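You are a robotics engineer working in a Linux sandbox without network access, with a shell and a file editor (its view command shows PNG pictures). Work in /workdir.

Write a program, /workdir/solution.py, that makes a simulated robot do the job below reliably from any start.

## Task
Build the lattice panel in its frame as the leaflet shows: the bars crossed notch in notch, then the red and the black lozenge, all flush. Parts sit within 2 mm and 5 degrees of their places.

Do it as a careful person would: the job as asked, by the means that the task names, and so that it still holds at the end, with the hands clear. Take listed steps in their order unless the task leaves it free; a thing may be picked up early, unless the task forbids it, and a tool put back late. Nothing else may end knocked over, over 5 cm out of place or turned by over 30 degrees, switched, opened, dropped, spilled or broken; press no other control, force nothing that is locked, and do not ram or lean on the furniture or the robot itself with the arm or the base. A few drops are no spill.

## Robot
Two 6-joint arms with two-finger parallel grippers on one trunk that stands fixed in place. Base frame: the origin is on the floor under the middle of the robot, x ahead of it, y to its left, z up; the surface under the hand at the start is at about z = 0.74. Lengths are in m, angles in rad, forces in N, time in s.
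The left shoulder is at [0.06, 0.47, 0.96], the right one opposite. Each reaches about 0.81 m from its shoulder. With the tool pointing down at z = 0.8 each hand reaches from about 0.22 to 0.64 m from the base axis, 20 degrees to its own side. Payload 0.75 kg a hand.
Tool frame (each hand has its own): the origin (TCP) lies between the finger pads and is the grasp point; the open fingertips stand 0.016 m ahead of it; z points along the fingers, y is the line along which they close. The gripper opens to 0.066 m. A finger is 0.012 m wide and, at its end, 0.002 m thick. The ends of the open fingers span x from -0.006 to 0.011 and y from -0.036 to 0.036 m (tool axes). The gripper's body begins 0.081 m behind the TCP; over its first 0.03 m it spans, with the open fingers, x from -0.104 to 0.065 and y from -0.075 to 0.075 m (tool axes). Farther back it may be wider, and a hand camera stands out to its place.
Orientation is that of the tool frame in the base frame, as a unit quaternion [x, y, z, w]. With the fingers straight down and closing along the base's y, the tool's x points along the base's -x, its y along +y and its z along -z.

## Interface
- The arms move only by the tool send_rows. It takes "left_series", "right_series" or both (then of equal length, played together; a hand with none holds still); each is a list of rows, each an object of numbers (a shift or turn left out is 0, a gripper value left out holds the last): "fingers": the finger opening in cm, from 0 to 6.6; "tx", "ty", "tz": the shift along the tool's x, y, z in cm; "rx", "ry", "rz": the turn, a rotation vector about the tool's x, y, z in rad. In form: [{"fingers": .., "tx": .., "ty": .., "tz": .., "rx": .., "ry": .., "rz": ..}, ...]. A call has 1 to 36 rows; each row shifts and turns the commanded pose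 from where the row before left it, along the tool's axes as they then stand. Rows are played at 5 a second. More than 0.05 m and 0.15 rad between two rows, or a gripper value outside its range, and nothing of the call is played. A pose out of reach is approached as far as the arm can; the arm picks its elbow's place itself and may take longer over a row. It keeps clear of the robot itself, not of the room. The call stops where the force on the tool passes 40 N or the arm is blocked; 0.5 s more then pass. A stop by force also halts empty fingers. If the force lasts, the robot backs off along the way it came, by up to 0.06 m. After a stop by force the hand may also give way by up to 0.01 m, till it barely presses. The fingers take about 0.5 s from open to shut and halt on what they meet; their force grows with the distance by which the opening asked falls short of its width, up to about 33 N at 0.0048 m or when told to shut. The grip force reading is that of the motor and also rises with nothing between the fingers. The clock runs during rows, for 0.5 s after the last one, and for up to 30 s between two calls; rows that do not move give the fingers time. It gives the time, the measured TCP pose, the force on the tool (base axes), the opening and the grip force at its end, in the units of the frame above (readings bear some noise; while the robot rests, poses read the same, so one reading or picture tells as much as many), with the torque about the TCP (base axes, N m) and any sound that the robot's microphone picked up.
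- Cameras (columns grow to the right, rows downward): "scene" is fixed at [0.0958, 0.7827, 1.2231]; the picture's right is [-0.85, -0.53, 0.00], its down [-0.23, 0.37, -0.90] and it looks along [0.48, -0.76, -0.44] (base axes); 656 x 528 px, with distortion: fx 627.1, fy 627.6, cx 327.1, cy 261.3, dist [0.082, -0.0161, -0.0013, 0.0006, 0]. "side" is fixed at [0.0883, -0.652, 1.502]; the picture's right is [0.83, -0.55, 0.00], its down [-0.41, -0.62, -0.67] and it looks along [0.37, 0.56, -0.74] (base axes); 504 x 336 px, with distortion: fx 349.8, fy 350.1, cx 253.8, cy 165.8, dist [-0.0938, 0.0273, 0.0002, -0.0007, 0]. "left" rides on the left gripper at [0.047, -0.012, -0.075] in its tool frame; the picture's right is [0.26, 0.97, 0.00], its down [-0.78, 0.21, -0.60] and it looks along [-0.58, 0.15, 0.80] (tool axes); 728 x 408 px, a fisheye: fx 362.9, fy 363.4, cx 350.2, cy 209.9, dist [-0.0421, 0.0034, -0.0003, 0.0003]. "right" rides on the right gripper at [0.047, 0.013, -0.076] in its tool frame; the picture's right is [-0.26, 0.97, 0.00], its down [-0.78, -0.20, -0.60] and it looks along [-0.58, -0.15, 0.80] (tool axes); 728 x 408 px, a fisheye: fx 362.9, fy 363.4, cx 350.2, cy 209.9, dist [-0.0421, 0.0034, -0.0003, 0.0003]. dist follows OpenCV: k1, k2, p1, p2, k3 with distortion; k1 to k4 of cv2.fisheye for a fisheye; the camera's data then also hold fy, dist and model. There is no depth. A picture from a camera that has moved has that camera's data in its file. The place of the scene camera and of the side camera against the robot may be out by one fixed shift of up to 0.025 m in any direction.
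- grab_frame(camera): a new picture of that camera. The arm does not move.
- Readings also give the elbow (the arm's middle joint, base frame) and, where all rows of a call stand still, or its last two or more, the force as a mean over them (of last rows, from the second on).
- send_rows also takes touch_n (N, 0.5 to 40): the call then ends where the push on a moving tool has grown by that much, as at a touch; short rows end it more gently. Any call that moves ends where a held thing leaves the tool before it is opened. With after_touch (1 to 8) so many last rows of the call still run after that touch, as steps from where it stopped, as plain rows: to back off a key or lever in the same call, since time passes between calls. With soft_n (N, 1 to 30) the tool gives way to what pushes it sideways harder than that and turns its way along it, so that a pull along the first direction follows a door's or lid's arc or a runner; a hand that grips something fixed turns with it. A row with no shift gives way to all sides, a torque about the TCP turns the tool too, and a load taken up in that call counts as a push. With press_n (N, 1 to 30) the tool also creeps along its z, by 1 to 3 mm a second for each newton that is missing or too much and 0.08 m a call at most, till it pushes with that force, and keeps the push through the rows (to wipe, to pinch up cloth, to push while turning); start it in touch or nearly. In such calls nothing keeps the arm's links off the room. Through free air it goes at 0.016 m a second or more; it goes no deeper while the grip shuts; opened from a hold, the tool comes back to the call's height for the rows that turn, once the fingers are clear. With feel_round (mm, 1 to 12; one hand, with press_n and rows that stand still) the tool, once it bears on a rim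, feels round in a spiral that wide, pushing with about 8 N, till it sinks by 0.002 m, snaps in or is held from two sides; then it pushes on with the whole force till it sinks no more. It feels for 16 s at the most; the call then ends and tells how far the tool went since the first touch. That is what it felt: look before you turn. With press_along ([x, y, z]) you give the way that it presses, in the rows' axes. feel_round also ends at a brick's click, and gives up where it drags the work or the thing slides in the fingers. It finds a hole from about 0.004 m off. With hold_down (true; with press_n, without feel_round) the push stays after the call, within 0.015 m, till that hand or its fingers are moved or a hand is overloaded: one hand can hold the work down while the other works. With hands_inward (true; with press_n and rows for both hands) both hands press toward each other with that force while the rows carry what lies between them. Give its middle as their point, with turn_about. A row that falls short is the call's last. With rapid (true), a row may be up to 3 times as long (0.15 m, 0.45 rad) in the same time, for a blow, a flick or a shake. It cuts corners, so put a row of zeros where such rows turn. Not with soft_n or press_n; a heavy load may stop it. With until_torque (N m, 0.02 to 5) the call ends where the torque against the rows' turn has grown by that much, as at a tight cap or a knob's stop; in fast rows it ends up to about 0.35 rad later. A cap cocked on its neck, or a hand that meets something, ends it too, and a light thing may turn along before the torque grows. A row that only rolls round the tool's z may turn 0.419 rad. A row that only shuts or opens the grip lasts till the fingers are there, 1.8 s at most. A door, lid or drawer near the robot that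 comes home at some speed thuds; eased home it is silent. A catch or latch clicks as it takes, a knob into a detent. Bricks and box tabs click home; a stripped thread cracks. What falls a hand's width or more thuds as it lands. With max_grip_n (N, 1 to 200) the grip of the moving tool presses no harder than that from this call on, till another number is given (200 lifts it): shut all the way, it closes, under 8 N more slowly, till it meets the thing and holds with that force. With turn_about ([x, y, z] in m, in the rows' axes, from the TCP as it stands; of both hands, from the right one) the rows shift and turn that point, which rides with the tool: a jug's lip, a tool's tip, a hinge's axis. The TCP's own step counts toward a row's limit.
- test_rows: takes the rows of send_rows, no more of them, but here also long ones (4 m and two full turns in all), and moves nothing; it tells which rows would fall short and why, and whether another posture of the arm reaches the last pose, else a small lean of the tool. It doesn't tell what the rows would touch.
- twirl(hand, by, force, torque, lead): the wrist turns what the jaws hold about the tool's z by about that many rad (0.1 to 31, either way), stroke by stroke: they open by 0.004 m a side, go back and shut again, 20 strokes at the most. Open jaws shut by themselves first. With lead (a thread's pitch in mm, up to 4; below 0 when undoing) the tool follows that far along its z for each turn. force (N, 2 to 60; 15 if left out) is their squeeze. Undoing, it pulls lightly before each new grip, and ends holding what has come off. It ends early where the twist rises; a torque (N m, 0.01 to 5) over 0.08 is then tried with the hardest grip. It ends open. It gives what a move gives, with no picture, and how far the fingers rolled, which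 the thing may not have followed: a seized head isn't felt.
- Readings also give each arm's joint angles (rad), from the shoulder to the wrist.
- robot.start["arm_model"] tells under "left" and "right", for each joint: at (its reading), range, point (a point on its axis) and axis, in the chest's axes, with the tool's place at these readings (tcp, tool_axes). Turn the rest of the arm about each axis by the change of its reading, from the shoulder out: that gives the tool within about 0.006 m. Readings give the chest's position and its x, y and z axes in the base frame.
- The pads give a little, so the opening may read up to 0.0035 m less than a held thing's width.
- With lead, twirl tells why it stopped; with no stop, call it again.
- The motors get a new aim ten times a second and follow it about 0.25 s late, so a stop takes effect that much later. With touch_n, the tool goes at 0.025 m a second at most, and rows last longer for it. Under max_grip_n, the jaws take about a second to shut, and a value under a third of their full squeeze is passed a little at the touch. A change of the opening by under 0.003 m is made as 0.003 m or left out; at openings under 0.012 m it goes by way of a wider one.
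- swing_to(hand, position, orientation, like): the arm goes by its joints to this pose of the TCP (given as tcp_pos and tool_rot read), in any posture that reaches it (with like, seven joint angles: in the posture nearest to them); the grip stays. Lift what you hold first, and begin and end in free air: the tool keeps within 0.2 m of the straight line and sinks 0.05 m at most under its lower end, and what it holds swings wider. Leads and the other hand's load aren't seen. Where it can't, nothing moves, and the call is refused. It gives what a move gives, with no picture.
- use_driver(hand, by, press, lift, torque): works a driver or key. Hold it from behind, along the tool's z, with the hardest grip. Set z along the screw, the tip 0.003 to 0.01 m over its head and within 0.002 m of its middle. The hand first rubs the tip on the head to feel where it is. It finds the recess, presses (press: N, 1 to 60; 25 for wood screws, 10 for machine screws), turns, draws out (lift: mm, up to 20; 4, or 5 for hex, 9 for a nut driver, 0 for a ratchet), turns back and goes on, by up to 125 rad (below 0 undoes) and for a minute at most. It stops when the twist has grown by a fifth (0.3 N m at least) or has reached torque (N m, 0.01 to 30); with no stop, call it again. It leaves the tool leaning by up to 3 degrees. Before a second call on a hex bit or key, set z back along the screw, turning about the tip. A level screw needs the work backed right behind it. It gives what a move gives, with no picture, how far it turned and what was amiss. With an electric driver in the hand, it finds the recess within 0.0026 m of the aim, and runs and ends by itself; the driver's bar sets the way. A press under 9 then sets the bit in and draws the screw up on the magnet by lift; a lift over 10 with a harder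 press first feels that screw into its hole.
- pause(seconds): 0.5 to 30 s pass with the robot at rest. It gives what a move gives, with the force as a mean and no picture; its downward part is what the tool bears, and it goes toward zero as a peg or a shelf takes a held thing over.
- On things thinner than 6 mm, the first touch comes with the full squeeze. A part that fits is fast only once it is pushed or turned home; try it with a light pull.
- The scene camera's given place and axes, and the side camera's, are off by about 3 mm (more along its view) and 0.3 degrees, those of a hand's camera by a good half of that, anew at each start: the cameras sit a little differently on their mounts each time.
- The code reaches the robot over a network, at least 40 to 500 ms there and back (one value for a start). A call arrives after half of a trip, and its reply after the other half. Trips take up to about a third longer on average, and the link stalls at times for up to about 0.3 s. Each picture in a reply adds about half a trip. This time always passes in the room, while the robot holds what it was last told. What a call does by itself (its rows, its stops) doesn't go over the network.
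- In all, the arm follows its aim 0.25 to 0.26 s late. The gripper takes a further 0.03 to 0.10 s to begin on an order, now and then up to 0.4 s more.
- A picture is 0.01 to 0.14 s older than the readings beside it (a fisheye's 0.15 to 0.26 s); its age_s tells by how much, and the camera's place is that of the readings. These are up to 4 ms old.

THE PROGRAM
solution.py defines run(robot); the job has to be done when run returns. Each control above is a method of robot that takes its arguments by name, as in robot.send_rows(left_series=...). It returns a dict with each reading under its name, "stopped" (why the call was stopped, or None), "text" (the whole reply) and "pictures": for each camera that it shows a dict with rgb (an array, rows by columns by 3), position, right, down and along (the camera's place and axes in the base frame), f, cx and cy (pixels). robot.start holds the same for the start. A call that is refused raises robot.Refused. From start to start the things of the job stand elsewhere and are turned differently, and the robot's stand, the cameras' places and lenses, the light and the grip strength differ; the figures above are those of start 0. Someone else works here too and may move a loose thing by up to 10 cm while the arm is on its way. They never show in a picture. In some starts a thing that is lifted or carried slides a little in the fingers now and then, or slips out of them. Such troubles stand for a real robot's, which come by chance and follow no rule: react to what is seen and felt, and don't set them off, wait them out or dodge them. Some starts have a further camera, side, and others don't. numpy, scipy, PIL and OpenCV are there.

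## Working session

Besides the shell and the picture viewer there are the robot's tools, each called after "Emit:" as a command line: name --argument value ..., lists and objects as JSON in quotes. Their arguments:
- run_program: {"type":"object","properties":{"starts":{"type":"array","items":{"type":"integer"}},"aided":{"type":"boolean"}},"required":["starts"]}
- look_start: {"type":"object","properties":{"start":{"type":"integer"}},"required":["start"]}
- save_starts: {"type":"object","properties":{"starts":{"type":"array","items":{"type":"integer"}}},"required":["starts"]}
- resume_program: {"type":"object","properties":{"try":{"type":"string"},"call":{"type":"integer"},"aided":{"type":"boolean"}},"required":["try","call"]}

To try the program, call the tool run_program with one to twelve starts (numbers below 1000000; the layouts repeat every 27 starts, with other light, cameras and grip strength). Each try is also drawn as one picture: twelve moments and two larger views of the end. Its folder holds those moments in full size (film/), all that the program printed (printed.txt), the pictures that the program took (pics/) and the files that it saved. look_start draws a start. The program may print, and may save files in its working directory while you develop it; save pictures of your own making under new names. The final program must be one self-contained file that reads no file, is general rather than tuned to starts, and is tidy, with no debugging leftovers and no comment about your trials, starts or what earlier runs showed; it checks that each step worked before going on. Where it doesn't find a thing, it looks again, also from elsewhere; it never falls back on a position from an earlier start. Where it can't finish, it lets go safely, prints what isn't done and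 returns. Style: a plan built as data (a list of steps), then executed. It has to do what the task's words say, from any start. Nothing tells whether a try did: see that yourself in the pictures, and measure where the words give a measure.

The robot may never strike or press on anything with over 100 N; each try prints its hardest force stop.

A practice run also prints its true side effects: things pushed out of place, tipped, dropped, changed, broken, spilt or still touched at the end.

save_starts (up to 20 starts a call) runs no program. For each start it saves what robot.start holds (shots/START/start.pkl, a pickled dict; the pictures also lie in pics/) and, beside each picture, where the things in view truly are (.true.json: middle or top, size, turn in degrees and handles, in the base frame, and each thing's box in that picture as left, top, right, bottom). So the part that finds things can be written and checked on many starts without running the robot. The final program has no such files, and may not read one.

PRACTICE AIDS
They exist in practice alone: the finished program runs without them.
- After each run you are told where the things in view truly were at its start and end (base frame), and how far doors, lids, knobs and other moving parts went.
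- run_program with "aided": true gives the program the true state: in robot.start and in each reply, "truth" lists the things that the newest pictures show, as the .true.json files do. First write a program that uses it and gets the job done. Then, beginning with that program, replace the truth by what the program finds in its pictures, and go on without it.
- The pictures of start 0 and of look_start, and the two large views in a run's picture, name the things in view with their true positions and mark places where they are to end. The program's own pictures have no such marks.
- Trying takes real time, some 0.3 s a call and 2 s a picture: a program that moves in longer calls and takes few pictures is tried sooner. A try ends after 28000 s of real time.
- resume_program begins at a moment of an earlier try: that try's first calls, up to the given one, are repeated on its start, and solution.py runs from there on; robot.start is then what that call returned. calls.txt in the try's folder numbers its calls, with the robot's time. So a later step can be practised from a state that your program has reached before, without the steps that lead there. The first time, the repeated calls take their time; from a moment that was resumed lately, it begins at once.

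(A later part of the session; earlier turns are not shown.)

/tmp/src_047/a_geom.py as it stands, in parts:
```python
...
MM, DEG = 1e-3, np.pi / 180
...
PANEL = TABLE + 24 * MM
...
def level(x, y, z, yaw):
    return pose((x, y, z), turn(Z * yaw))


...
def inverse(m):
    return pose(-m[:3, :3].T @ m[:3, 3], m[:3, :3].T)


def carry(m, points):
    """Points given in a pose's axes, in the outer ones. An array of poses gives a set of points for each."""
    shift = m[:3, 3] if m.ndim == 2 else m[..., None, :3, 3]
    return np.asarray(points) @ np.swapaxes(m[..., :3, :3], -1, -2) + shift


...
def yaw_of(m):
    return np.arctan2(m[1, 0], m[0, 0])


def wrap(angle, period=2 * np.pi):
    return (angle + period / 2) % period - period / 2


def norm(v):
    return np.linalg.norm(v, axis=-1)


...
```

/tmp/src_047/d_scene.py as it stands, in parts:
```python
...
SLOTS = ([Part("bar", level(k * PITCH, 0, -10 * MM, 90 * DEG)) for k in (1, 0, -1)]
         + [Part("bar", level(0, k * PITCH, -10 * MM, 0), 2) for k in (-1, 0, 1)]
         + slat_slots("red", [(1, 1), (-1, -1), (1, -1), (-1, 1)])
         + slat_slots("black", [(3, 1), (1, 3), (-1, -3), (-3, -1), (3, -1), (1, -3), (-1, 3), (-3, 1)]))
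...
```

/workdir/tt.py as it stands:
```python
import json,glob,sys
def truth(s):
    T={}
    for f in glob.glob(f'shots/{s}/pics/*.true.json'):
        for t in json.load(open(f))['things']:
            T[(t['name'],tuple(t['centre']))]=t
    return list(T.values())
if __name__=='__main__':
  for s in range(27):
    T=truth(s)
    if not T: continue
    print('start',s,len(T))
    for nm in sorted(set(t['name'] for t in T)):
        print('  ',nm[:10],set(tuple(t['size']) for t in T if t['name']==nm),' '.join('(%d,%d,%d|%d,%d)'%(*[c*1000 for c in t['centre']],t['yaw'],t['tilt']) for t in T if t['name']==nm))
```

View /workdir/v/e1.png

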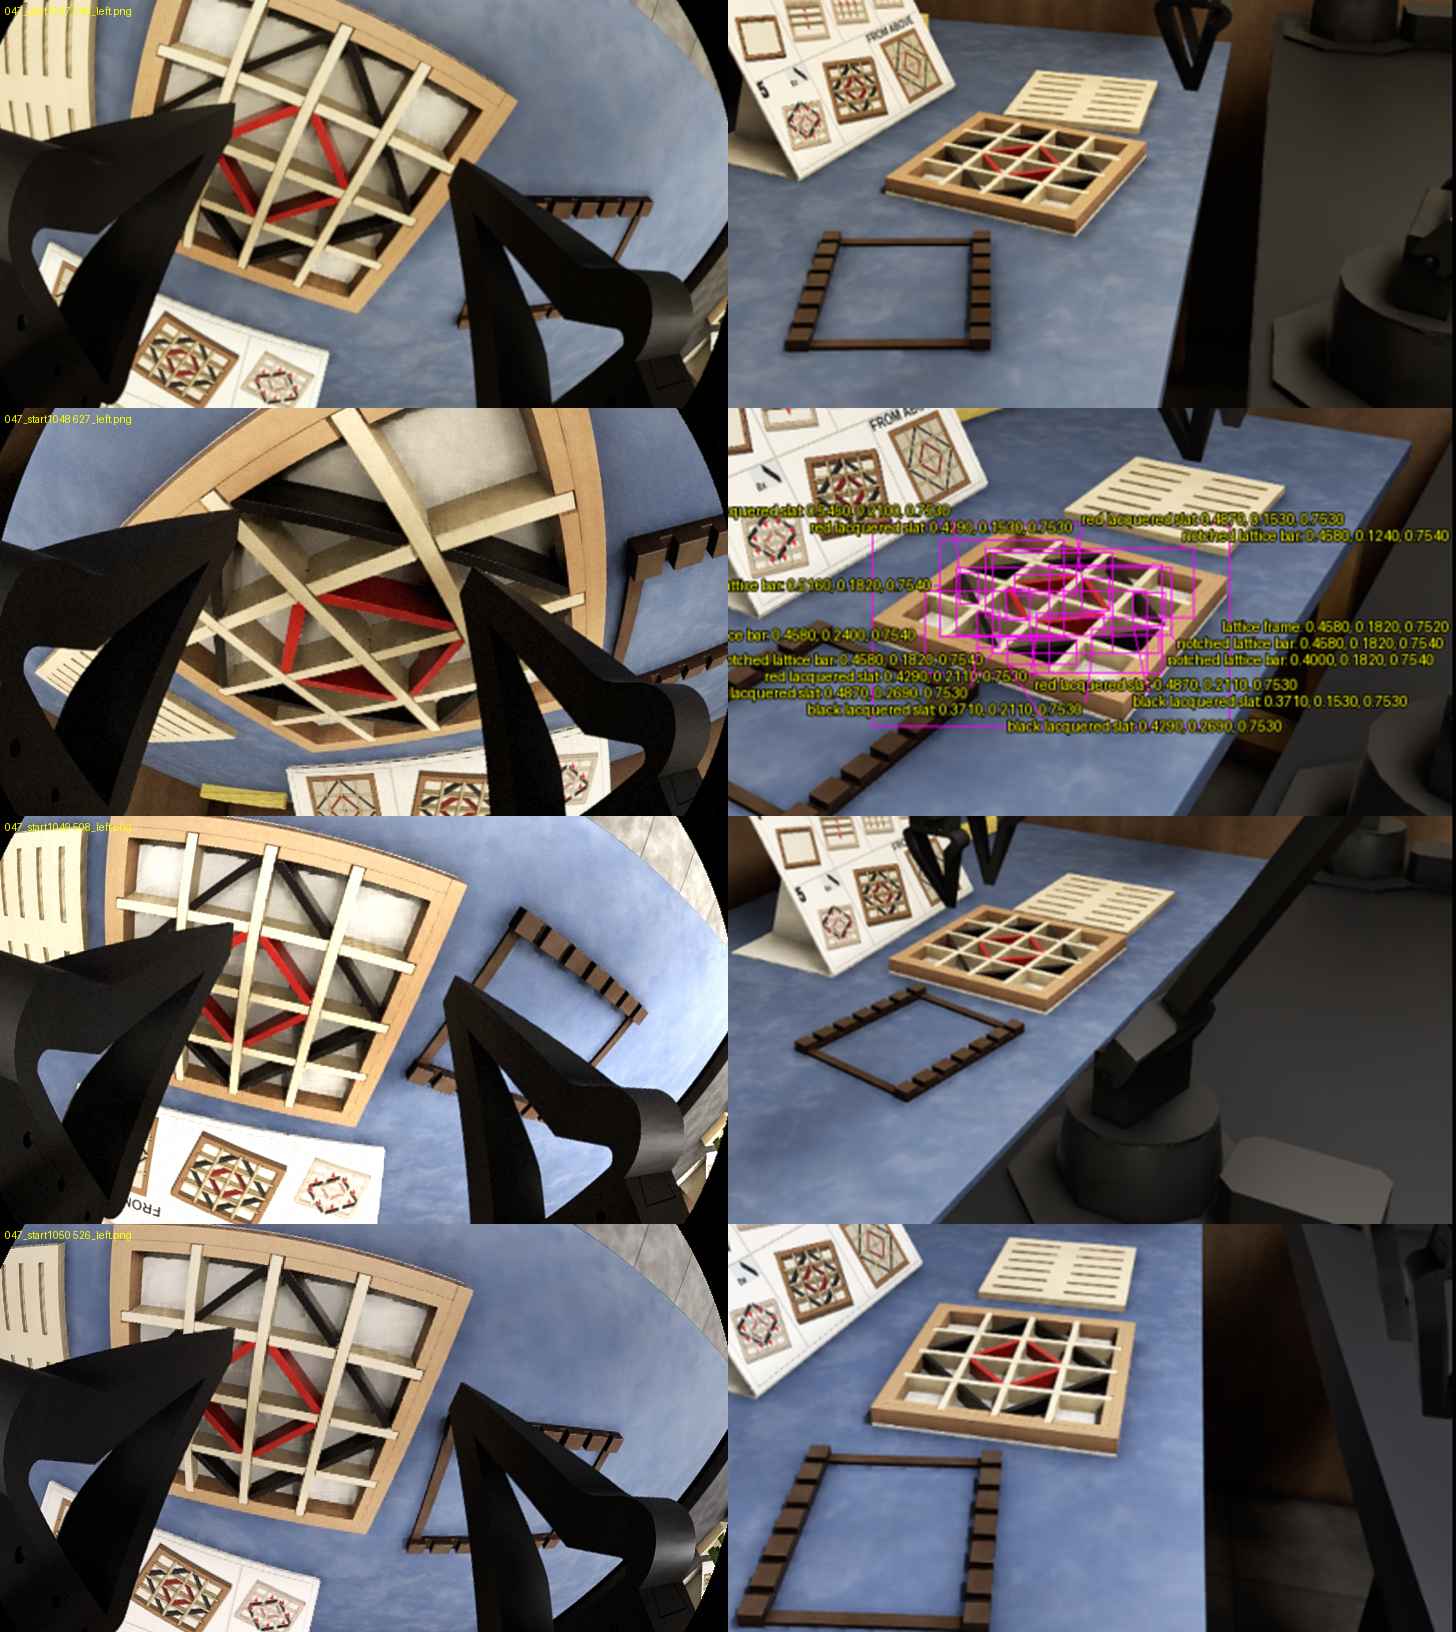

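View /workdir/v/e2.png

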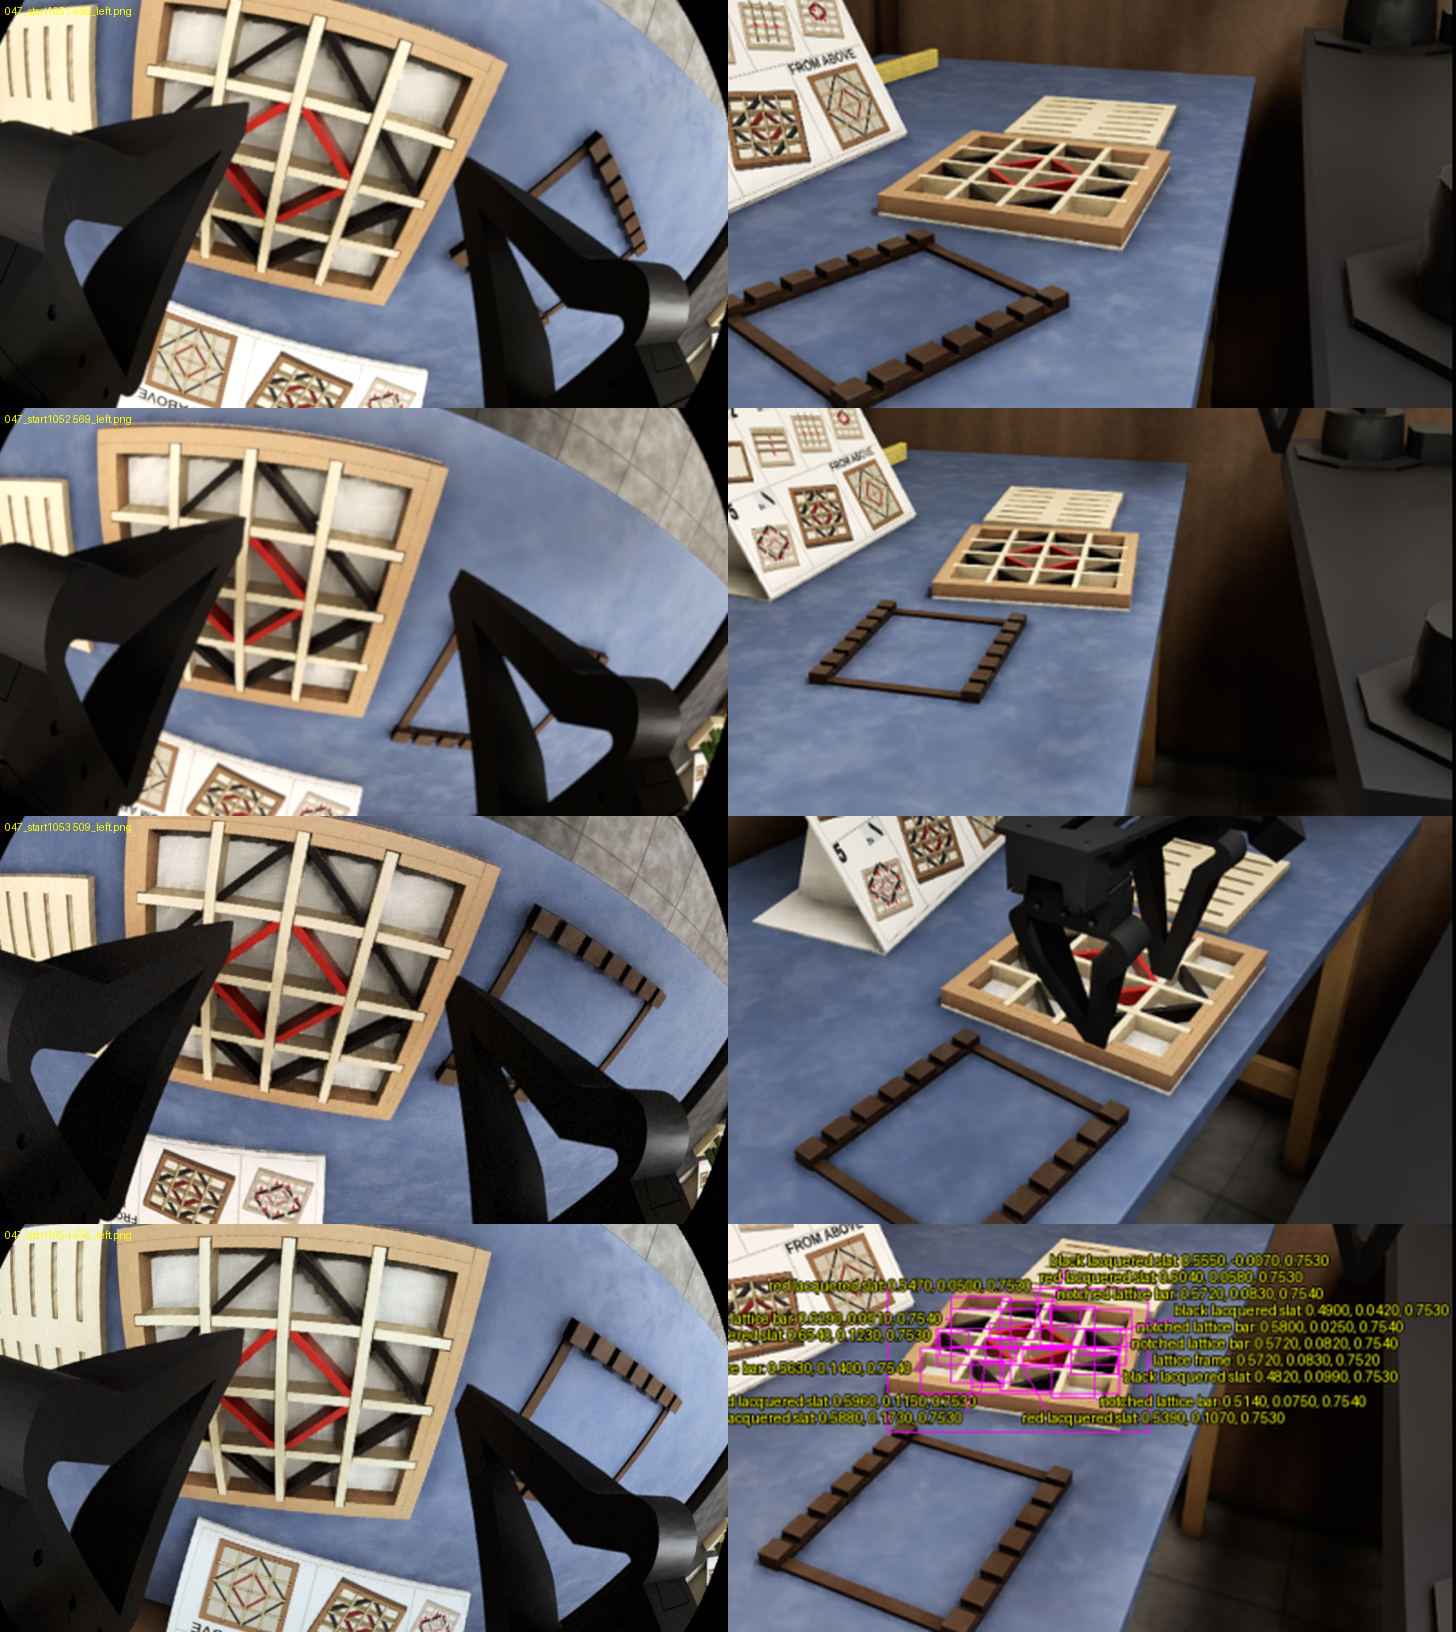

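View /workdir/v/e3.png

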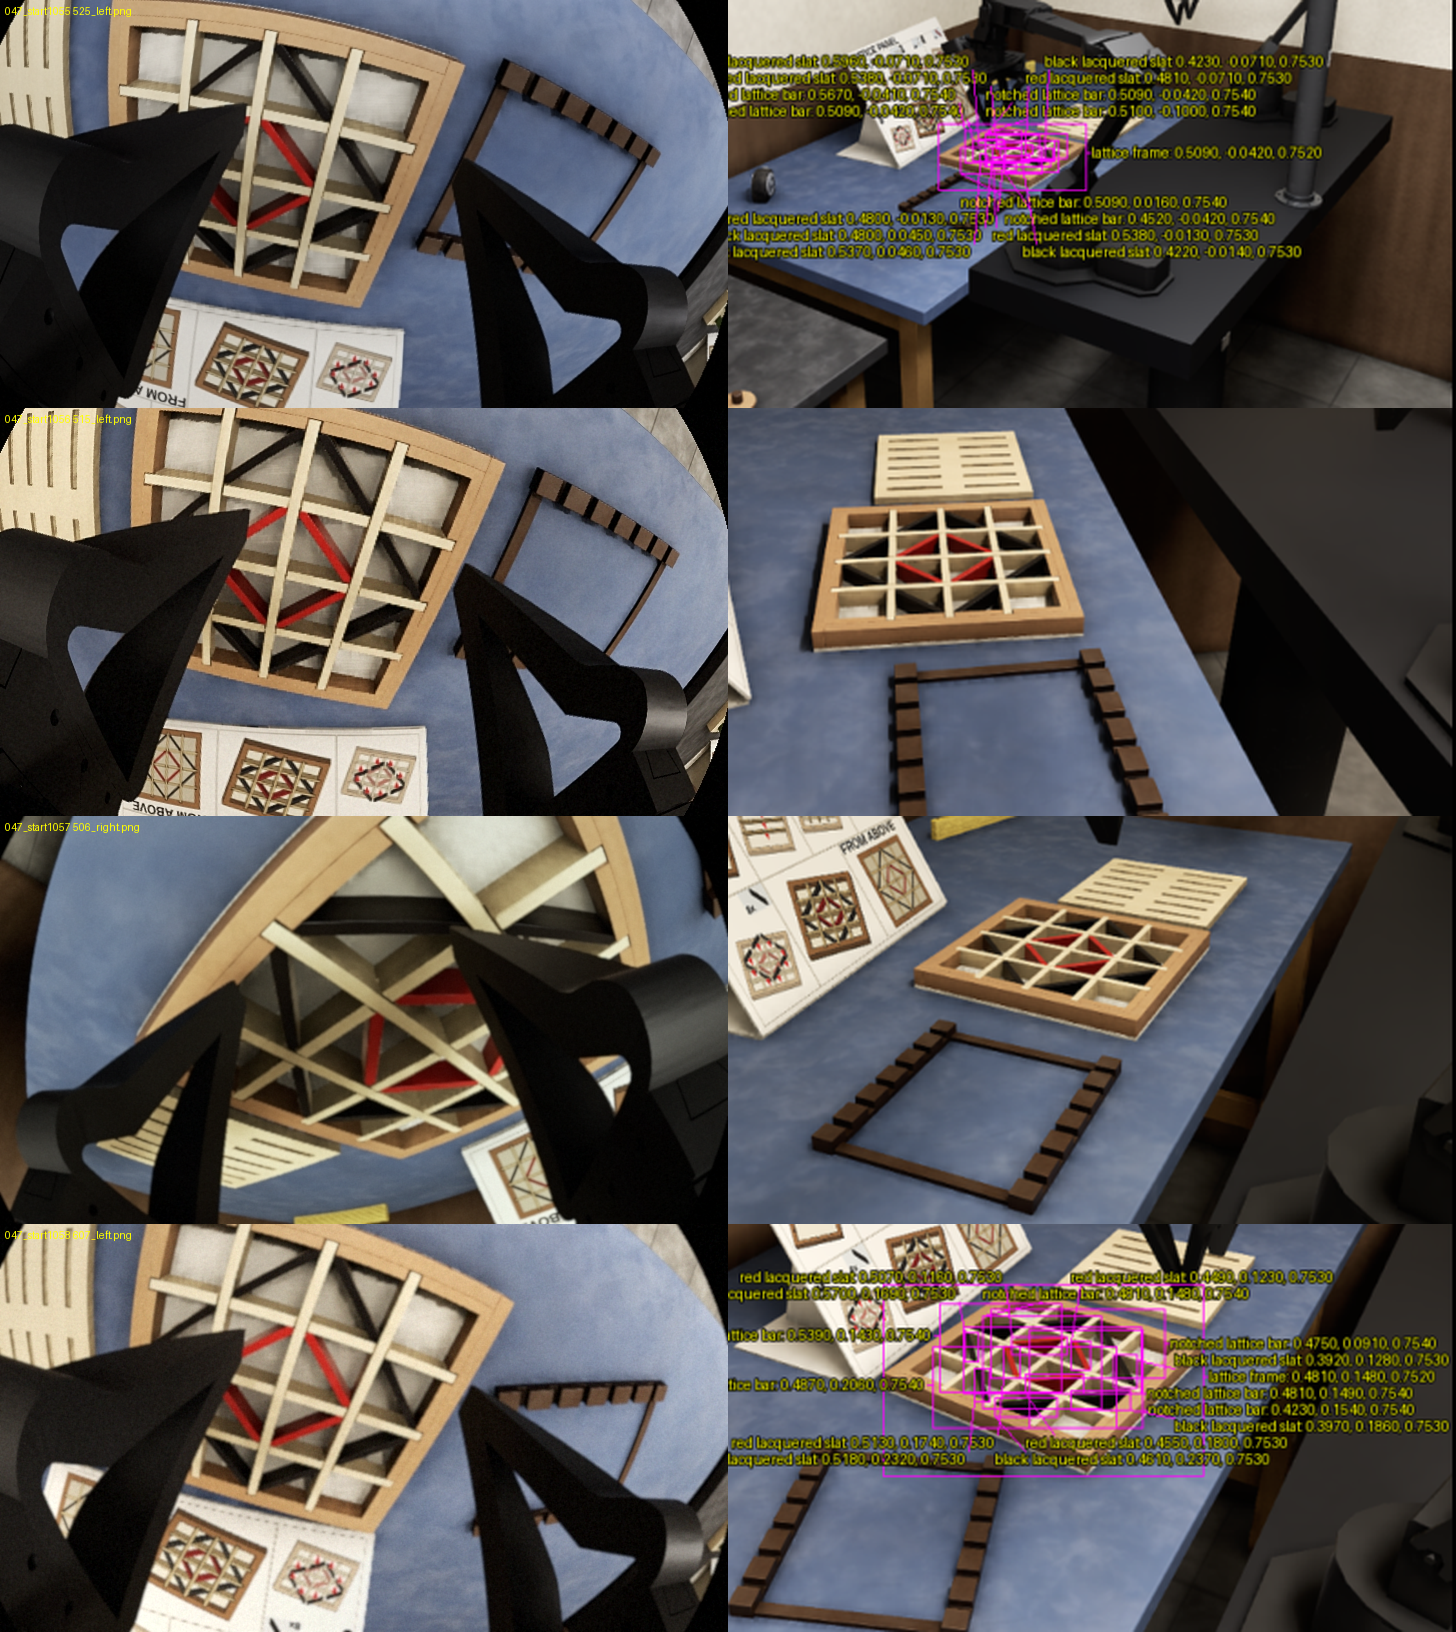

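```bash
cd /workdir && cat > dev/m47.py <<'E'
from lib import *
import re
T={
1048:"lattice frame middle [0.458, 0.182, 0.752], turned -90.0 degrees; notched lattice bar middle [0.458, 0.24, 0.754], turned 0.0 degrees; notched lattice bar middle [0.458, 0.182, 0.754], turned 0.0 degrees; notched lattice bar middle [0.458, 0.124, 0.754], turned 0.0 degrees; notched lattice bar middle [0.516, 0.182, 0.754], turned -90.0 degrees; notched lattice bar middle [0.458, 0.182, 0.754], turned -90.0 degrees; notched lattice bar middle [0.4, 0.182, 0.754], turned -90.0 degrees; red lacquered slat middle [0.429, 0.211, 0.753], turned 45.0 degrees; red lacquered slat middle [0.429, 0.153, 0.753], turned -45.0 degrees; red lacquered slat middle [0.487, 0.211, 0.753], turned -45.0 degrees; red lacquered slat middle [0.487, 0.153, 0.753], turned 45.0 degrees; black lacquered slat middle [0.545, 0.21, 0.753], turned 135.0 degrees; black lacquered slat middle [0.487, 0.269, 0.753], turned -45.0 degrees; black lacquered slat middle [0.371, 0.153, 0.753], turned -45.0 degrees; black lacquered slat middle [0.371, 0.211, 0.753], turned -135.0 degrees; black lacquered slat middle [0.429, 0.269, 0.753], turned 45.0 degrees",
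1054:"lattice frame middle [0.572, 0.083, 0.752], turned -82.0 degrees; notched lattice bar middle [0.58, 0.025, 0.754], turned 8.0 degrees; notched lattice bar middle [0.563, 0.14, 0.754], turned 8.0 degrees; notched lattice bar middle [0.572, 0.082, 0.754], turned 8.0 degrees; notched lattice bar middle [0.629, 0.091, 0.754], turned -82.0 degrees; notched lattice bar middle [0.572, 0.083, 0.754], turned -82.0 degrees; notched lattice bar middle [0.514, 0.075, 0.754], turned -82.0 degrees; red lacquered slat middle [0.596, 0.115, 0.753], turned 143.0 degrees; red lacquered slat middle [0.539, 0.107, 0.753], turned 53.0 degrees; red lacquered slat middle [0.547, 0.05, 0.753], turned 143.0 degrees; red lacquered slat middle [0.604, 0.058, 0.753], turned 53.0 degrees; black lacquered slat middle [0.482, 0.099, 0.753], turned 53.0 degrees; black lacquered slat middle [0.49, 0.042, 0.753], turned 143.0 degrees; black lacquered slat middle [0.588, 0.173, 0.753], turned 143.0 degrees; black lacquered slat middle [0.555, -0.007, 0.753], turned 142.0 degrees; black lacquered slat middle [0.654, 0.123, 0.753], turned 144.0 degrees",
1055:"lattice frame middle [0.509, -0.042, 0.752], turned -90.0 degrees; notched lattice bar middle [0.51, -0.1, 0.754], turned 0.0 degrees; notched lattice bar middle [0.509, 0.016, 0.754], turned 0.0 degrees; notched lattice bar middle [0.509, -0.042, 0.754], turned 0.0 degrees; notched lattice bar middle [0.509, -0.042, 0.754], turned -89.0 degrees; notched lattice bar middle [0.452, -0.042, 0.754], turned -90.0 degrees; notched lattice bar middle [0.567, -0.041, 0.754], turned -90.0 degrees; red lacquered slat middle [0.481, -0.071, 0.753], turned -44.0 degrees; red lacquered slat middle [0.538, -0.071, 0.753], turned 45.0 degrees; red lacquered slat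 middle [0.48, -0.013, 0.753], turned 45.0 degrees; red lacquered slat middle [0.538, -0.013, 0.753], turned 135.0 degrees; black lacquered slat middle [0.48, 0.045, 0.753], turned 45.0 degrees; black lacquered slat middle [0.422, -0.014, 0.753], turned -134.0 degrees; black lacquered slat middle [0.423, -0.071, 0.753], turned 136.0 degrees; black lacquered slat middle [0.537, 0.046, 0.753], turned -45.0 degrees; black lacquered slat middle [0.596, -0.071, 0.753], turned -134.0 degrees",
1058:"lattice frame middle [0.481, 0.148, 0.752], turned -96.0 degrees; notched lattice bar middle [0.475, 0.091, 0.754], turned -6.0 degrees; notched lattice bar middle [0.481, 0.149, 0.754], turned -6.0 degrees; notched lattice bar middle [0.487, 0.206, 0.754], turned -6.0 degrees; notched lattice bar middle [0.539, 0.143, 0.754], turned -96.0 degrees; notched lattice bar middle [0.481, 0.148, 0.754], turned -96.0 degrees; notched lattice bar middle [0.423, 0.154, 0.754], turned -96.0 degrees; red lacquered slat middle [0.455, 0.18, 0.753], turned 40.0 degrees; red lacquered slat middle [0.449, 0.123, 0.753], turned -51.0 degrees; red lacquered slat middle [0.507, 0.116, 0.753], turned -141.0 degrees; red lacquered slat middle [0.513, 0.174, 0.753], turned 129.0 degrees; black lacquered slat middle [0.461, 0.237, 0.753], turned 39.0 degrees; black lacquered slat middle [0.397, 0.186, 0.753], turned -141.0 degrees; black lacquered slat middle [0.57, 0.169, 0.753], turned -51.0 degrees; black lacquered slat middle [0.392, 0.128, 0.753], turned 129.0 degrees; black lacquered slat middle [0.518, 0.232, 0.753], turned 129.0 degrees"}
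for s,t in T.items():
    it=[(m[0],np.array(eval(m[1])),float(m[2])) for m in re.findall(r"(\w+) [a-z ]*?middle (\[.*?\]), turned (\S+)",t)]
    F=level(*it[0][1][:2],PANEL,it[0][2]*DEG);e=[]
    for n,c,y in it[1:]:
        k={'notched':'bar'}.get(n,n)
        e.append(min((norm(carry(inverse(F),c)-q.place[:3,3])/MM+1e3*(abs(wrap((y-it[0][2])*DEG-yaw_of(q.place),np.pi))>.3),abs(wrap((y-it[0][2])*DEG-yaw_of(q.place),np.pi))/DEG) for q in SLOTS if q.kind==k))
    print(s,len(e),np.round(np.max(e,0),1))
E
./r dev/m47.py; head -5 runs/047_start1048/calls.txt | cut -c1-250; for d in runs/047*; do echo $d $(grep -c -i "thud\|left the\|leaves\|slip\|stopped" $d/calls.txt); done; cat runs/047*/calls.txt | sed 's/[-0-9.]\+//g' | cut -c1-120 | sort | uniq -c | sort -rn | head -20; cat dev/trs.py
```

```text
1048 15 [1.1 0. ]
1054 15 [1.1 1. ]
1055 15 [1.5 1. ]
1058 15 [1.5 1. ]
1 1.6 s swing_to
2 3.4 s swing_to
3 4.9 s send_rows
4 5.1 s grab_frame
5 7.3 s send_rows
runs/047_start1047 0
runs/047_start1048 0
runs/047_start1049 0
runs/047_start1050 0
runs/047_start1051 0
runs/047_start1052 0
runs/047_start1053 0
runs/047_start1054 0
runs/047_start1055 0
runs/047_start1056 0
runs/047_start1057 0
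runs/047_start1058 0
   4591   s send_rows
   1339   s grab_frame
     24   s swing_to
import sys, glob, os, re
from PIL import Image, ImageDraw
# pictures before each look_again (a long alternation of moves and pictures) of an unrecorded run
def surveys(d):
    calls=[l.split() for l in open(d+'/calls.txt')]
    s=''.join('g' if c[-1]=='grab_frame' else 'w' if c[-1]=='swing_to' else 's' for c in calls)
    return [m.start()+1 for m in re.finditer('w[s]?w',s)][1:], calls
if __name__=='__main__':
    for d in sorted(glob.glob('runs/'+sys.argv[1])):
        at,calls=surveys(d)
        pics=sorted([f for f in glob.glob(d+'/pics/*.png')],key=lambda f:int(os.path.basename(f).split('_')[0]))
        grabs=[int(c[0]) for c in calls if c[-1]=='grab_frame']
        if at: print(d,at,[calls[a-1][1] for a in at],len(grabs),len(pics),[os.path.basename(p) for p in pics[:8]])
```

```bash
cd /workdir && sed -n 1,30p solution.py; grep -n "def take_stock" -A52 solution.py; md5sum solution.py dev/final_047.py; df -h /workdir | tail -1
```

```text
"""Builds the lattice panel: six notched bars, then the red and the black lozenge.

Poses are 4 x 4 matrices in the base frame. A part's x runs along it, y through its
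thickness and z up; the frame's origin is the middle of its top.
"""
import copy
import functools
import itertools
from dataclasses import dataclass, field

import cv2
import numpy as np
from scipy.spatial.transform import Rotation

MM, DEG = 1e-3, np.pi / 180
X, Y, Z = np.eye(3)
HANDS = ("left", "right")

TABLE = 0.740
PANEL = TABLE + 24 * MM
PITCH = 58 * MM
FRAME_OUT, FRAME_IN = 132 * MM, 112 * MM


# ---------------------------------------------------------------- geometry

def turn(vector):
    return cv2.Rodrigues(np.asarray(vector, float))[0]


1140:    def take_stock(self, views):
1141-        """Finds the loose parts, the table's edges and whatever else stands on it."""
1142-        ground = Ground(0.16, 0.96, -0.72, 0.76)
1143-        bare = ground.bare(views)
1144-        self.table = upright_block(areas(ground, bare > SHOWS_TABLE)[0], TABLE + 1)[None]
1145-        unmoved = [part for part in self.loose if not part.traced and still_there(views, part)]
1146-        self.loose = [part for part in self.loose if part.traced]
1147-        on_table, in_slots = [(FRAME_SLAB, self.frame)] + self.others(), []
1148-        for kind in ("bar", "red", "black"):
1149-            for match, rough in self.candidates(views, kind, [part.place for part in unmoved if part.kind == kind]):
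1150-                near = showing(views, Part(kind, rough), 4)
1151-                if near and self.lacking(kind) > 0:
1152-                    mounted = stands_on_fixture(ground, bare, rough, kind)
1153-                    floor = PANEL if self.floor_under(Part(kind, rough)) == PANEL else SLOT_FLOOR if mounted else TABLE
1154-                    outline, part = recognise(near, level_guesses(kind, rough, floor))
1155-                    if kind != "bar" or match > SURE_BAR_MATCH or (outline > SURE_BAR_OUTLINE and floor != PANEL):
1156-                        self.loose.append(part)
1157-                        (in_slots if mounted else on_table).append((part.shape, part.pose))
1158-        if not self.filled:     # little shows of the rack once it is emptied
1159-            self.fixtures, self.leaflet = find_fixtures(ground, bare, self.table, blocks_of(on_table), blocks_of(in_slots))
1160-
1161-    def candidates(self, views, kind, sure):
1162-        """Matches and places for parts of a kind: first the sure ones, last those where one was looked for in vain."""
1163-        known = sure + [part.place for part in self.loose + [slot.moved(self.frame) for slot in self.filled] if part.kind == kind]
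1164-        apart = lambda place, others: all(norm(gap(place, other)[:2]) > 15 * MM for other in others)
1165-        on_rail = lambda place: FRAME_IN - 4 * MM < np.abs(carry(inverse(self.frame), place[:3, 3])).max() < FRAME_OUT
1166-        height, step = (TABLE + 24 * MM, 2) if kind == "bar" else (TABLE + 12 * MM, 6)
1167-        found = Ground(0.2, 0.87, -0.7, 0.7).matches(views, SHAPES[kind], height, np.arange(0, 180, step) * DEG, 14)
1168-        found = [(match, place) for match, place in found if match > LEAST_MATCH[kind] and place[0, 3] < 0.825
1169-                 and distance_to(self.table, place[:3, 3]) < 0 and apart(place, known) and not (kind == "bar" and on_rail(place))]
1170-        found.sort(key=lambda option: not apart(option[1], [part.place for part in self.astray]))
1171-        return [(1.0, place) for place in sure] + found
1172-
1173-    def stray_guesses(self, views, lost, radius, count=5):
1174-        """The ways of lying within the radius that best explain what the views show besides the known things."""
1175-        ground = Ground.around(lost.place, 1.5 * radius + lost.size[0] / 2)
1176-        blocks = blocks_of(self.panel() + self.others() + [(FRAME_FLOOR, self.frame)])
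1177-        yaw_step, along_step = (1.5 * DEG, 9 * MM) if lost.kind == "bar" else (5 * DEG, 4.5 * MM)
1178-        offsets = np.array(list(itertools.product(np.arange(-radius, radius, along_step), np.arange(-radius, radius, 2.5 * MM))))
1179-        offsets, guesses = offsets[norm(offsets) < radius], []
1180-        for part in (Part(lost.kind, lost.place, roll) for roll in (0, 1)):
1181-            heights, options = relief(ground, blocks, part.size[1] / 4), []
1182-            with_fixtures = np.maximum(heights, relief(ground, self.fixtures, 0))
1183-            for yaw in np.arange(0, np.pi, yaw_step):
1184-                middles = lost.place[:2, 3] + offsets @ turn(-Z * yaw)[:2, :2]
1185-                low, high = (resting_places(ground, under, part, middles, yaw) for under in (heights, with_fixtures))
1186-                places = np.concatenate([low, high[high[:, 2, 3] > low[:, 2, 3] + 2 * MM]])
1187-                poses = places @ part.at(np.eye(4)).pose
1188-                scores = sum(rough_scores(view, part.shape, poses) for view in views)
1189-                options += [(scores[k], places[k]) for k in np.argsort(-scores)[:3]]
1190-            places = []
1191-            for _, place in sorted(options, key=lambda option: -option[0]):
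1192-                if all(norm(gap(place, other) * (1, 1, 1, 0, 0, part.size[0] / 2)) > 6 * MM for other in places):
c181b242cf888745d104825ccf95fa2a  solution.py
c181b242cf888745d104825ccf95fa2a  dev/final_047.py
/dev/vda        252G   17G   65G  21% /
```

Emit:
run_program --starts '[1059,1060,1061,1062,1063,1064,1065,1066,1067,1068,1069,1070]'

```text
start 1059: the program ran to its end; ended at 792 s after 440 calls; force stops 0; side effects: none; picture: runs/048_start1059/film.png
truly, at the start (base frame, m): 
truly, at the end (base frame, m): 
The panel is built.

start 1060: the program ran to its end; ended at 817 s after 461 calls; force stops 0; side effects: none; picture: runs/048_start1060/film.png
truly, at the start (base frame, m): lattice frame middle [0.487, 0.007, 0.752], turned -90.0 degrees; notched lattice bar middle [0.415, 0.366, 0.756], turned -10.0 degrees; notched lattice bar middle [0.409, 0.333, 0.756], turned -10.0 degrees; notched lattice bar middle [0.404, 0.299, 0.756], turned -10.0 degrees; notched lattice bar middle [0.398, 0.265, 0.756], turned -10.0 degrees; notched lattice bar middle [0.392, 0.232, 0.756], turned -10.0 degrees; notched lattice bar middle [0.387, 0.198, 0.756], turned -10.0 degrees; red lacquered slat middle [0.301, -0.354, 0.749], turned 106.0 degrees; red lacquered slat middle [0.656, -0.175, 0.749], turned -89.0 degrees; red lacquered slat middle [0.512, -0.283, 0.755], turned 0.0 degrees; red lacquered slat middle [0.512, -0.385, 0.755], turned 0.0 degrees; black lacquered slat middle [0.473, -0.485, 0.749], turned 127.0 degrees; black lacquered slat middle [0.291, -0.136, 0.749], turned -60.0 degrees; black lacquered slat middle [0.303, -0.251, 0.749], turned 25.0 degrees; black lacquered slat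 middle [0.377, -0.455, 0.749], turned 140.0 degrees; black lacquered slat middle [0.617, -0.4, 0.749], turned -44.0 degrees
truly, at the end (base frame, m): lattice frame middle [0.479, 0.011, 0.752], turned -89.0 degrees; notched lattice bar middle [0.48, -0.047, 0.754], turned -180.0 degrees; notched lattice bar middle [0.479, 0.07, 0.754], turned 0.0 degrees; notched lattice bar middle [0.48, 0.011, 0.754], turned 1.0 degrees; notched lattice bar middle [0.422, 0.011, 0.754], turned -89.0 degrees; notched lattice bar middle [0.479, 0.011, 0.754], turned -89.0 degrees; notched lattice bar middle [0.538, 0.012, 0.754], turned -89.0 degrees; red lacquered slat middle [0.509, -0.018, 0.753], turned -135.0 degrees; red lacquered slat middle [0.45, 0.041, 0.753], turned -135.0 degrees; red lacquered slat middle [0.509, 0.041, 0.753], turned 136.0 degrees; red lacquered slat middle [0.451, -0.018, 0.753], turned -44.0 degrees; black lacquered slat middle [0.451, -0.076, 0.753], turned 135.0 degrees; black lacquered slat middle [0.45, 0.099, 0.753], turned -134.0 degrees; black lacquered slat middle [0.393, -0.018, 0.753], turned -44.0 degrees; black lacquered slat middle [0.509, -0.076, 0.753], turned -135.0 degrees; black lacquered slat middle [0.508, 0.099, 0.753], turned 136.0 degrees
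The panel is built.

start 1061: the program ran to its end; ended at 883 s after 485 calls; force stops 0; side effects: none; picture: runs/048_start1061/film.png
truly, at the start (base frame, m): lattice frame middle [0.534, 0.041, 0.752], turned -92.0 degrees; notched lattice bar middle [0.434, 0.41, 0.756], turned 4.0 degrees; notched lattice bar middle [0.437, 0.376, 0.756], turned 4.0 degrees; notched lattice bar middle [0.439, 0.342, 0.756], turned 4.0 degrees; notched lattice bar middle [0.411, 0.525, 0.75], turned 172.0 degrees; notched lattice bar middle [0.336, 0.067, 0.75], turned 74.0 degrees; notched lattice bar middle [0.445, 0.24, 0.756], turned 4.0 degrees; red lacquered slat middle [0.655, -0.272, 0.749], turned -106.0 degrees; red lacquered slat middle [0.408, -0.301, 0.755], turned 0.0 degrees; red lacquered slat middle [0.592, -0.386, 0.749], turned -173.0 degrees; red lacquered slat middle [0.512, -0.335, 0.755], turned 0.0 degrees; black lacquered slat middle [0.316, -0.291, 0.749], turned -51.0 degrees; black lacquered slat middle [0.408, -0.233, 0.755], turned 0.0 degrees; black lacquered slat middle [0.457, -0.474, 0.749], turned -151.0 degrees; black lacquered slat middle [0.311, -0.43, 0.749], turned 128.0 degrees; black lacquered slat middle [0.614, -0.202, 0.749], turned -153.0 degrees
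truly, at the end (base frame, m): 
The panel is built.

start 1062: the program ran to its end; ended at 1232 s after 573 calls; force stops 0; side effects: none; picture: runs/048_start1062/film.png
truly, at the start (base frame, m): lattice frame middle [0.5, 0.141, 0.752], turned -80.0 degrees; notched lattice bar middle [0.511, 0.544, 0.756], turned -13.0 degrees; notched lattice bar middle [0.504, 0.511, 0.756], turned -13.0 degrees; notched lattice bar middle [0.497, 0.477, 0.756], turned -13.0 degrees; notched lattice bar middle [0.489, 0.444, 0.756], turned -13.0 degrees; notched lattice bar middle [0.482, 0.411, 0.756], turned -13.0 degrees; notched lattice bar middle [0.474, 0.378, 0.756], turned -13.0 degrees; red lacquered slat middle [0.592, -0.11, 0.749], turned -45.0 degrees; red lacquered slat middle [0.311, -0.185, 0.749], turned -58.0 degrees; red lacquered slat middle [0.512, -0.133, 0.755], turned 0.0 degrees; red lacquered slat middle [0.675, -0.208, 0.749], turned 32.0 degrees; black lacquered slat middle [0.408, -0.065, 0.755], turned 0.0 degrees; black lacquered slat middle [0.385, -0.318, 0.749], turned 10.0 degrees; black lacquered slat middle [0.582, -0.213, 0.749], turned -114.0 degrees; black lacquered slat middle [0.454, -0.329, 0.749], turned -91.0 degrees; black lacquered slat middle [0.353, -0.274, 0.749], turned 178.0 degrees
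truly, at the end (base frame, m): 
The panel is built.

start 1063: the program ran to its end; ended at 948 s after 523 calls; force stops 0; side effects: none; picture: runs/048_start1063/film.png
truly, at the start (base frame, m): lattice frame middle [0.465, 0.107, 0.752], turned 95.0 degrees; notched lattice bar middle [0.465, 0.506, 0.756], turned 18.0 degrees; notched lattice bar middle [0.476, 0.474, 0.756], turned 18.0 degrees; notched lattice bar middle [0.486, 0.441, 0.756], turned 18.0 degrees; notched lattice bar middle [0.497, 0.409, 0.756], turned 18.0 degrees; notched lattice bar middle [0.508, 0.377, 0.756], turned 18.0 degrees; notched lattice bar middle [0.518, 0.344, 0.756], turned 18.0 degrees; red lacquered slat middle [0.468, -0.064, 0.749], turned 169.0 degrees; red lacquered slat middle [0.306, -0.199, 0.749], turned 55.0 degrees; red lacquered slat middle [0.512, -0.183, 0.755], turned 0.0 degrees; red lacquered slat middle [0.669, -0.204, 0.749], turned -143.0 degrees; black lacquered slat middle [0.408, -0.115, 0.755], turned 0.0 degrees; black lacquered slat middle [0.408, -0.183, 0.755], turned 0.0 degrees; black lacquered slat middle [0.352, -0.063, 0.749], turned -9.0 degrees; black lacquered slat middle [0.379, -0.354, 0.749], turned 165.0 degrees; black lacquered slat middle [0.579, -0.09, 0.749], turned 157.0 degrees
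truly, at the end (base frame, m): 
The panel is built.

start 1064: the program ran to its end; ended at 920 s after 467 calls; force stops 0; side effects: none; picture: runs/048_start1064/film.png
truly, at the start (base frame, m): 
truly, at the end (base frame, m): 
The panel is built.

start 1065: the program ran to its end; ended at 975 s after 492 calls; force stops 0; side effects: none; picture: runs/048_start1065/film.png
truly, at the start (base frame, m): lattice frame middle [0.517, 0.066, 0.752], turned -90.0 degrees; notched lattice bar middle [0.488, 0.417, 0.756], turned -4.0 degrees; notched lattice bar middle [0.485, 0.383, 0.756], turned -4.0 degrees; notched lattice bar middle [0.483, 0.35, 0.756], turned -4.0 degrees; notched lattice bar middle [0.48, 0.316, 0.756], turned -4.0 degrees; notched lattice bar middle [0.478, 0.282, 0.756], turned -4.0 degrees; notched lattice bar middle [0.543, 0.513, 0.75], turned 175.0 degrees; red lacquered slat middle [0.626, -0.118, 0.749], turned 178.0 degrees; red lacquered slat middle [0.366, -0.365, 0.749], turned -6.0 degrees; red lacquered slat middle [0.496, -0.474, 0.749], turned -58.0 degrees; red lacquered slat middle [0.512, -0.335, 0.755], turned 0.0 degrees; black lacquered slat middle [0.424, -0.426, 0.749], turned -125.0 degrees; black lacquered slat middle [0.738, -0.313, 0.749], turned -31.0 degrees; black lacquered slat middle [0.595, -0.263, 0.749], turned -94.0 degrees; black lacquered slat middle [0.408, -0.335, 0.755], turned 0.0 degrees; black lacquered slat middle [0.3, -0.059, 0.749], turned -104.0 degrees
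truly, at the end (base frame, m): 
The panel is built.

start 1066: the program ran to its end; ended at 804 s after 443 calls; force stops 0; side effects: none; picture: runs/048_start1066/film.png
truly, at the start (base frame, m): 
truly, at the end (base frame, m): 
The panel is built.

start 1067: the program ran to its end; ended at 1068 s after 515 calls; force stops 0; side effects: none; picture: runs/048_start1067/film.png
truly, at the start (base frame, m): lattice frame middle [0.498, -0.007, 0.752], turned -94.0 degrees; notched lattice bar middle [0.491, 0.379, 0.756], turned 9.0 degrees; notched lattice bar middle [0.496, 0.346, 0.756], turned 9.0 degrees; notched lattice bar middle [0.502, 0.312, 0.756], turned 9.0 degrees; notched lattice bar middle [0.507, 0.278, 0.756], turned 9.0 degrees; notched lattice bar middle [0.512, 0.245, 0.756], turned 9.0 degrees; notched lattice bar middle [0.518, 0.211, 0.756], turned 9.0 degrees; red lacquered slat middle [0.408, -0.249, 0.755], turned 0.0 degrees; red lacquered slat middle [0.417, -0.171, 0.749], turned -179.0 degrees; red lacquered slat middle [0.674, -0.191, 0.749], turned -159.0 degrees; red lacquered slat middle [0.355, -0.467, 0.749], turned -55.0 degrees; black lacquered slat middle [0.52, -0.482, 0.749], turned -109.0 degrees; black lacquered slat middle [0.292, -0.373, 0.749], turned -53.0 degrees; black lacquered slat middle [0.592, -0.198, 0.743], turned -113.0 degrees; black lacquered slat middle [0.422, -0.47, 0.749], turned -44.0 degrees; black lacquered slat middle [0.66, -0.277, 0.749], turned 46.0 degrees
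truly, at the end (base frame, m): lattice frame middle [0.48, -0.01, 0.752], turned -95.0 degrees; notched lattice bar middle [0.485, 0.048, 0.754], turned -5.0 degrees; notched lattice bar middle [0.48, -0.01, 0.754], turned -5.0 degrees; notched lattice bar middle [0.474, -0.068, 0.754], turned -5.0 degrees; notched lattice bar middle [0.537, -0.015, 0.754], turned -95.0 degrees; notched lattice bar middle [0.48, -0.01, 0.754], turned -95.0 degrees; notched lattice bar middle [0.422, -0.005, 0.754], turned -95.0 degrees; red lacquered slat middle [0.506, -0.042, 0.753], turned 40.0 degrees; red lacquered slat middle [0.448, -0.036, 0.753], turned 130.0 degrees; red lacquered slat middle [0.453, 0.021, 0.753], turned -140.0 degrees; red lacquered slat middle [0.511, 0.016, 0.753], turned 130.0 degrees; black lacquered slat middle [0.516, 0.074, 0.753], turned 130.0 degrees; black lacquered slat middle [0.391, -0.031, 0.753], turned -50.0 degrees; black lacquered slat middle [0.396, 0.027, 0.753], turned -140.0 degrees; black lacquered slat middle [0.569, 0.011, 0.753], turned 130.0 degrees; black lacquered slat middle [0.564, -0.046, 0.753], turned 40.0 degrees
The panel is built.

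start 1068: the program ran to its end; ended at 910 s after 475 calls; force stops 0; side effects: none; picture: runs/048_start1068/film.png
truly, at the start (base frame, m): 
truly, at the end (base frame, m): 
The panel is built.

start 1069: the program ran to its end; ended at 934 s after 498 calls; force stops 0; side effects: none; picture: runs/048_start1069/film.png
truly, at the start (base frame, m): 
truly, at the end (base frame, m): 
The panel is built.

start 1070: the program ran to its end; ended at 871 s after 469 calls; force stops 0; side effects: none; picture: runs/048_start1070/film.png
truly, at the start (base frame, m): lattice frame middle [0.518, 0.061, 0.752], turned -93.0 degrees; notched lattice bar middle [0.46, 0.415, 0.756], turned 0.0 degrees; notched lattice bar middle [0.46, 0.381, 0.756], turned 0.0 degrees; notched lattice bar middle [0.46, 0.347, 0.756], turned 0.0 degrees; notched lattice bar middle [0.46, 0.313, 0.756], turned 0.0 degrees; notched lattice bar middle [0.46, 0.279, 0.756], turned 0.0 degrees; notched lattice bar middle [0.466, 0.489, 0.75], turned -176.0 degrees; red lacquered slat middle [0.467, -0.426, 0.749], turned -38.0 degrees; red lacquered slat middle [0.408, -0.301, 0.755], turned 0.0 degrees; red lacquered slat middle [0.604, -0.139, 0.749], turned -54.0 degrees; red lacquered slat middle [0.608, -0.25, 0.749], turned 109.0 degrees; black lacquered slat middle [0.288, 0.065, 0.749], turned -106.0 degrees; black lacquered slat middle [0.314, -0.216, 0.749], turned 143.0 degrees; black lacquered slat middle [0.408, -0.267, 0.755], turned 0.0 degrees; black lacquered slat middle [0.624, -0.34, 0.749], turned -120.0 degrees; black lacquered slat middle [0.426, -0.118, 0.749], turned -10.0 degrees
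truly, at the end (base frame, m): lattice frame middle [0.499, 0.068, 0.752], turned -91.0 degrees; notched lattice bar middle [0.498, 0.068, 0.754], turned -1.0 degrees; notched lattice bar middle [0.499, 0.126, 0.754], turned -1.0 degrees; notched lattice bar middle [0.497, 0.01, 0.754], turned -1.0 degrees; notched lattice bar middle [0.556, 0.067, 0.754], turned -91.0 degrees; notched lattice bar middle [0.44, 0.069, 0.754], turned -91.0 degrees; notched lattice bar middle [0.499, 0.068, 0.754], turned 89.0 degrees; red lacquered slat middle [0.528, 0.097, 0.753], turned -46.0 degrees; red lacquered slat middle [0.469, 0.04, 0.753], turned -46.0 degrees; red lacquered slat middle [0.47, 0.098, 0.753], turned 44.0 degrees; red lacquered slat middle [0.527, 0.038, 0.753], turned 44.0 degrees; black lacquered slat middle [0.586, 0.096, 0.753], turned 134.0 degrees; black lacquered slat middle [0.529, 0.155, 0.753], turned -46.0 degrees; black lacquered slat middle [0.471, 0.156, 0.753], turned 44.0 degrees; black lacquered slat middle [0.585, 0.038, 0.753], turned -136.0 degrees; black lacquered slat middle [0.411, 0.04, 0.753], turned -45.0 degrees
The panel is built.
```

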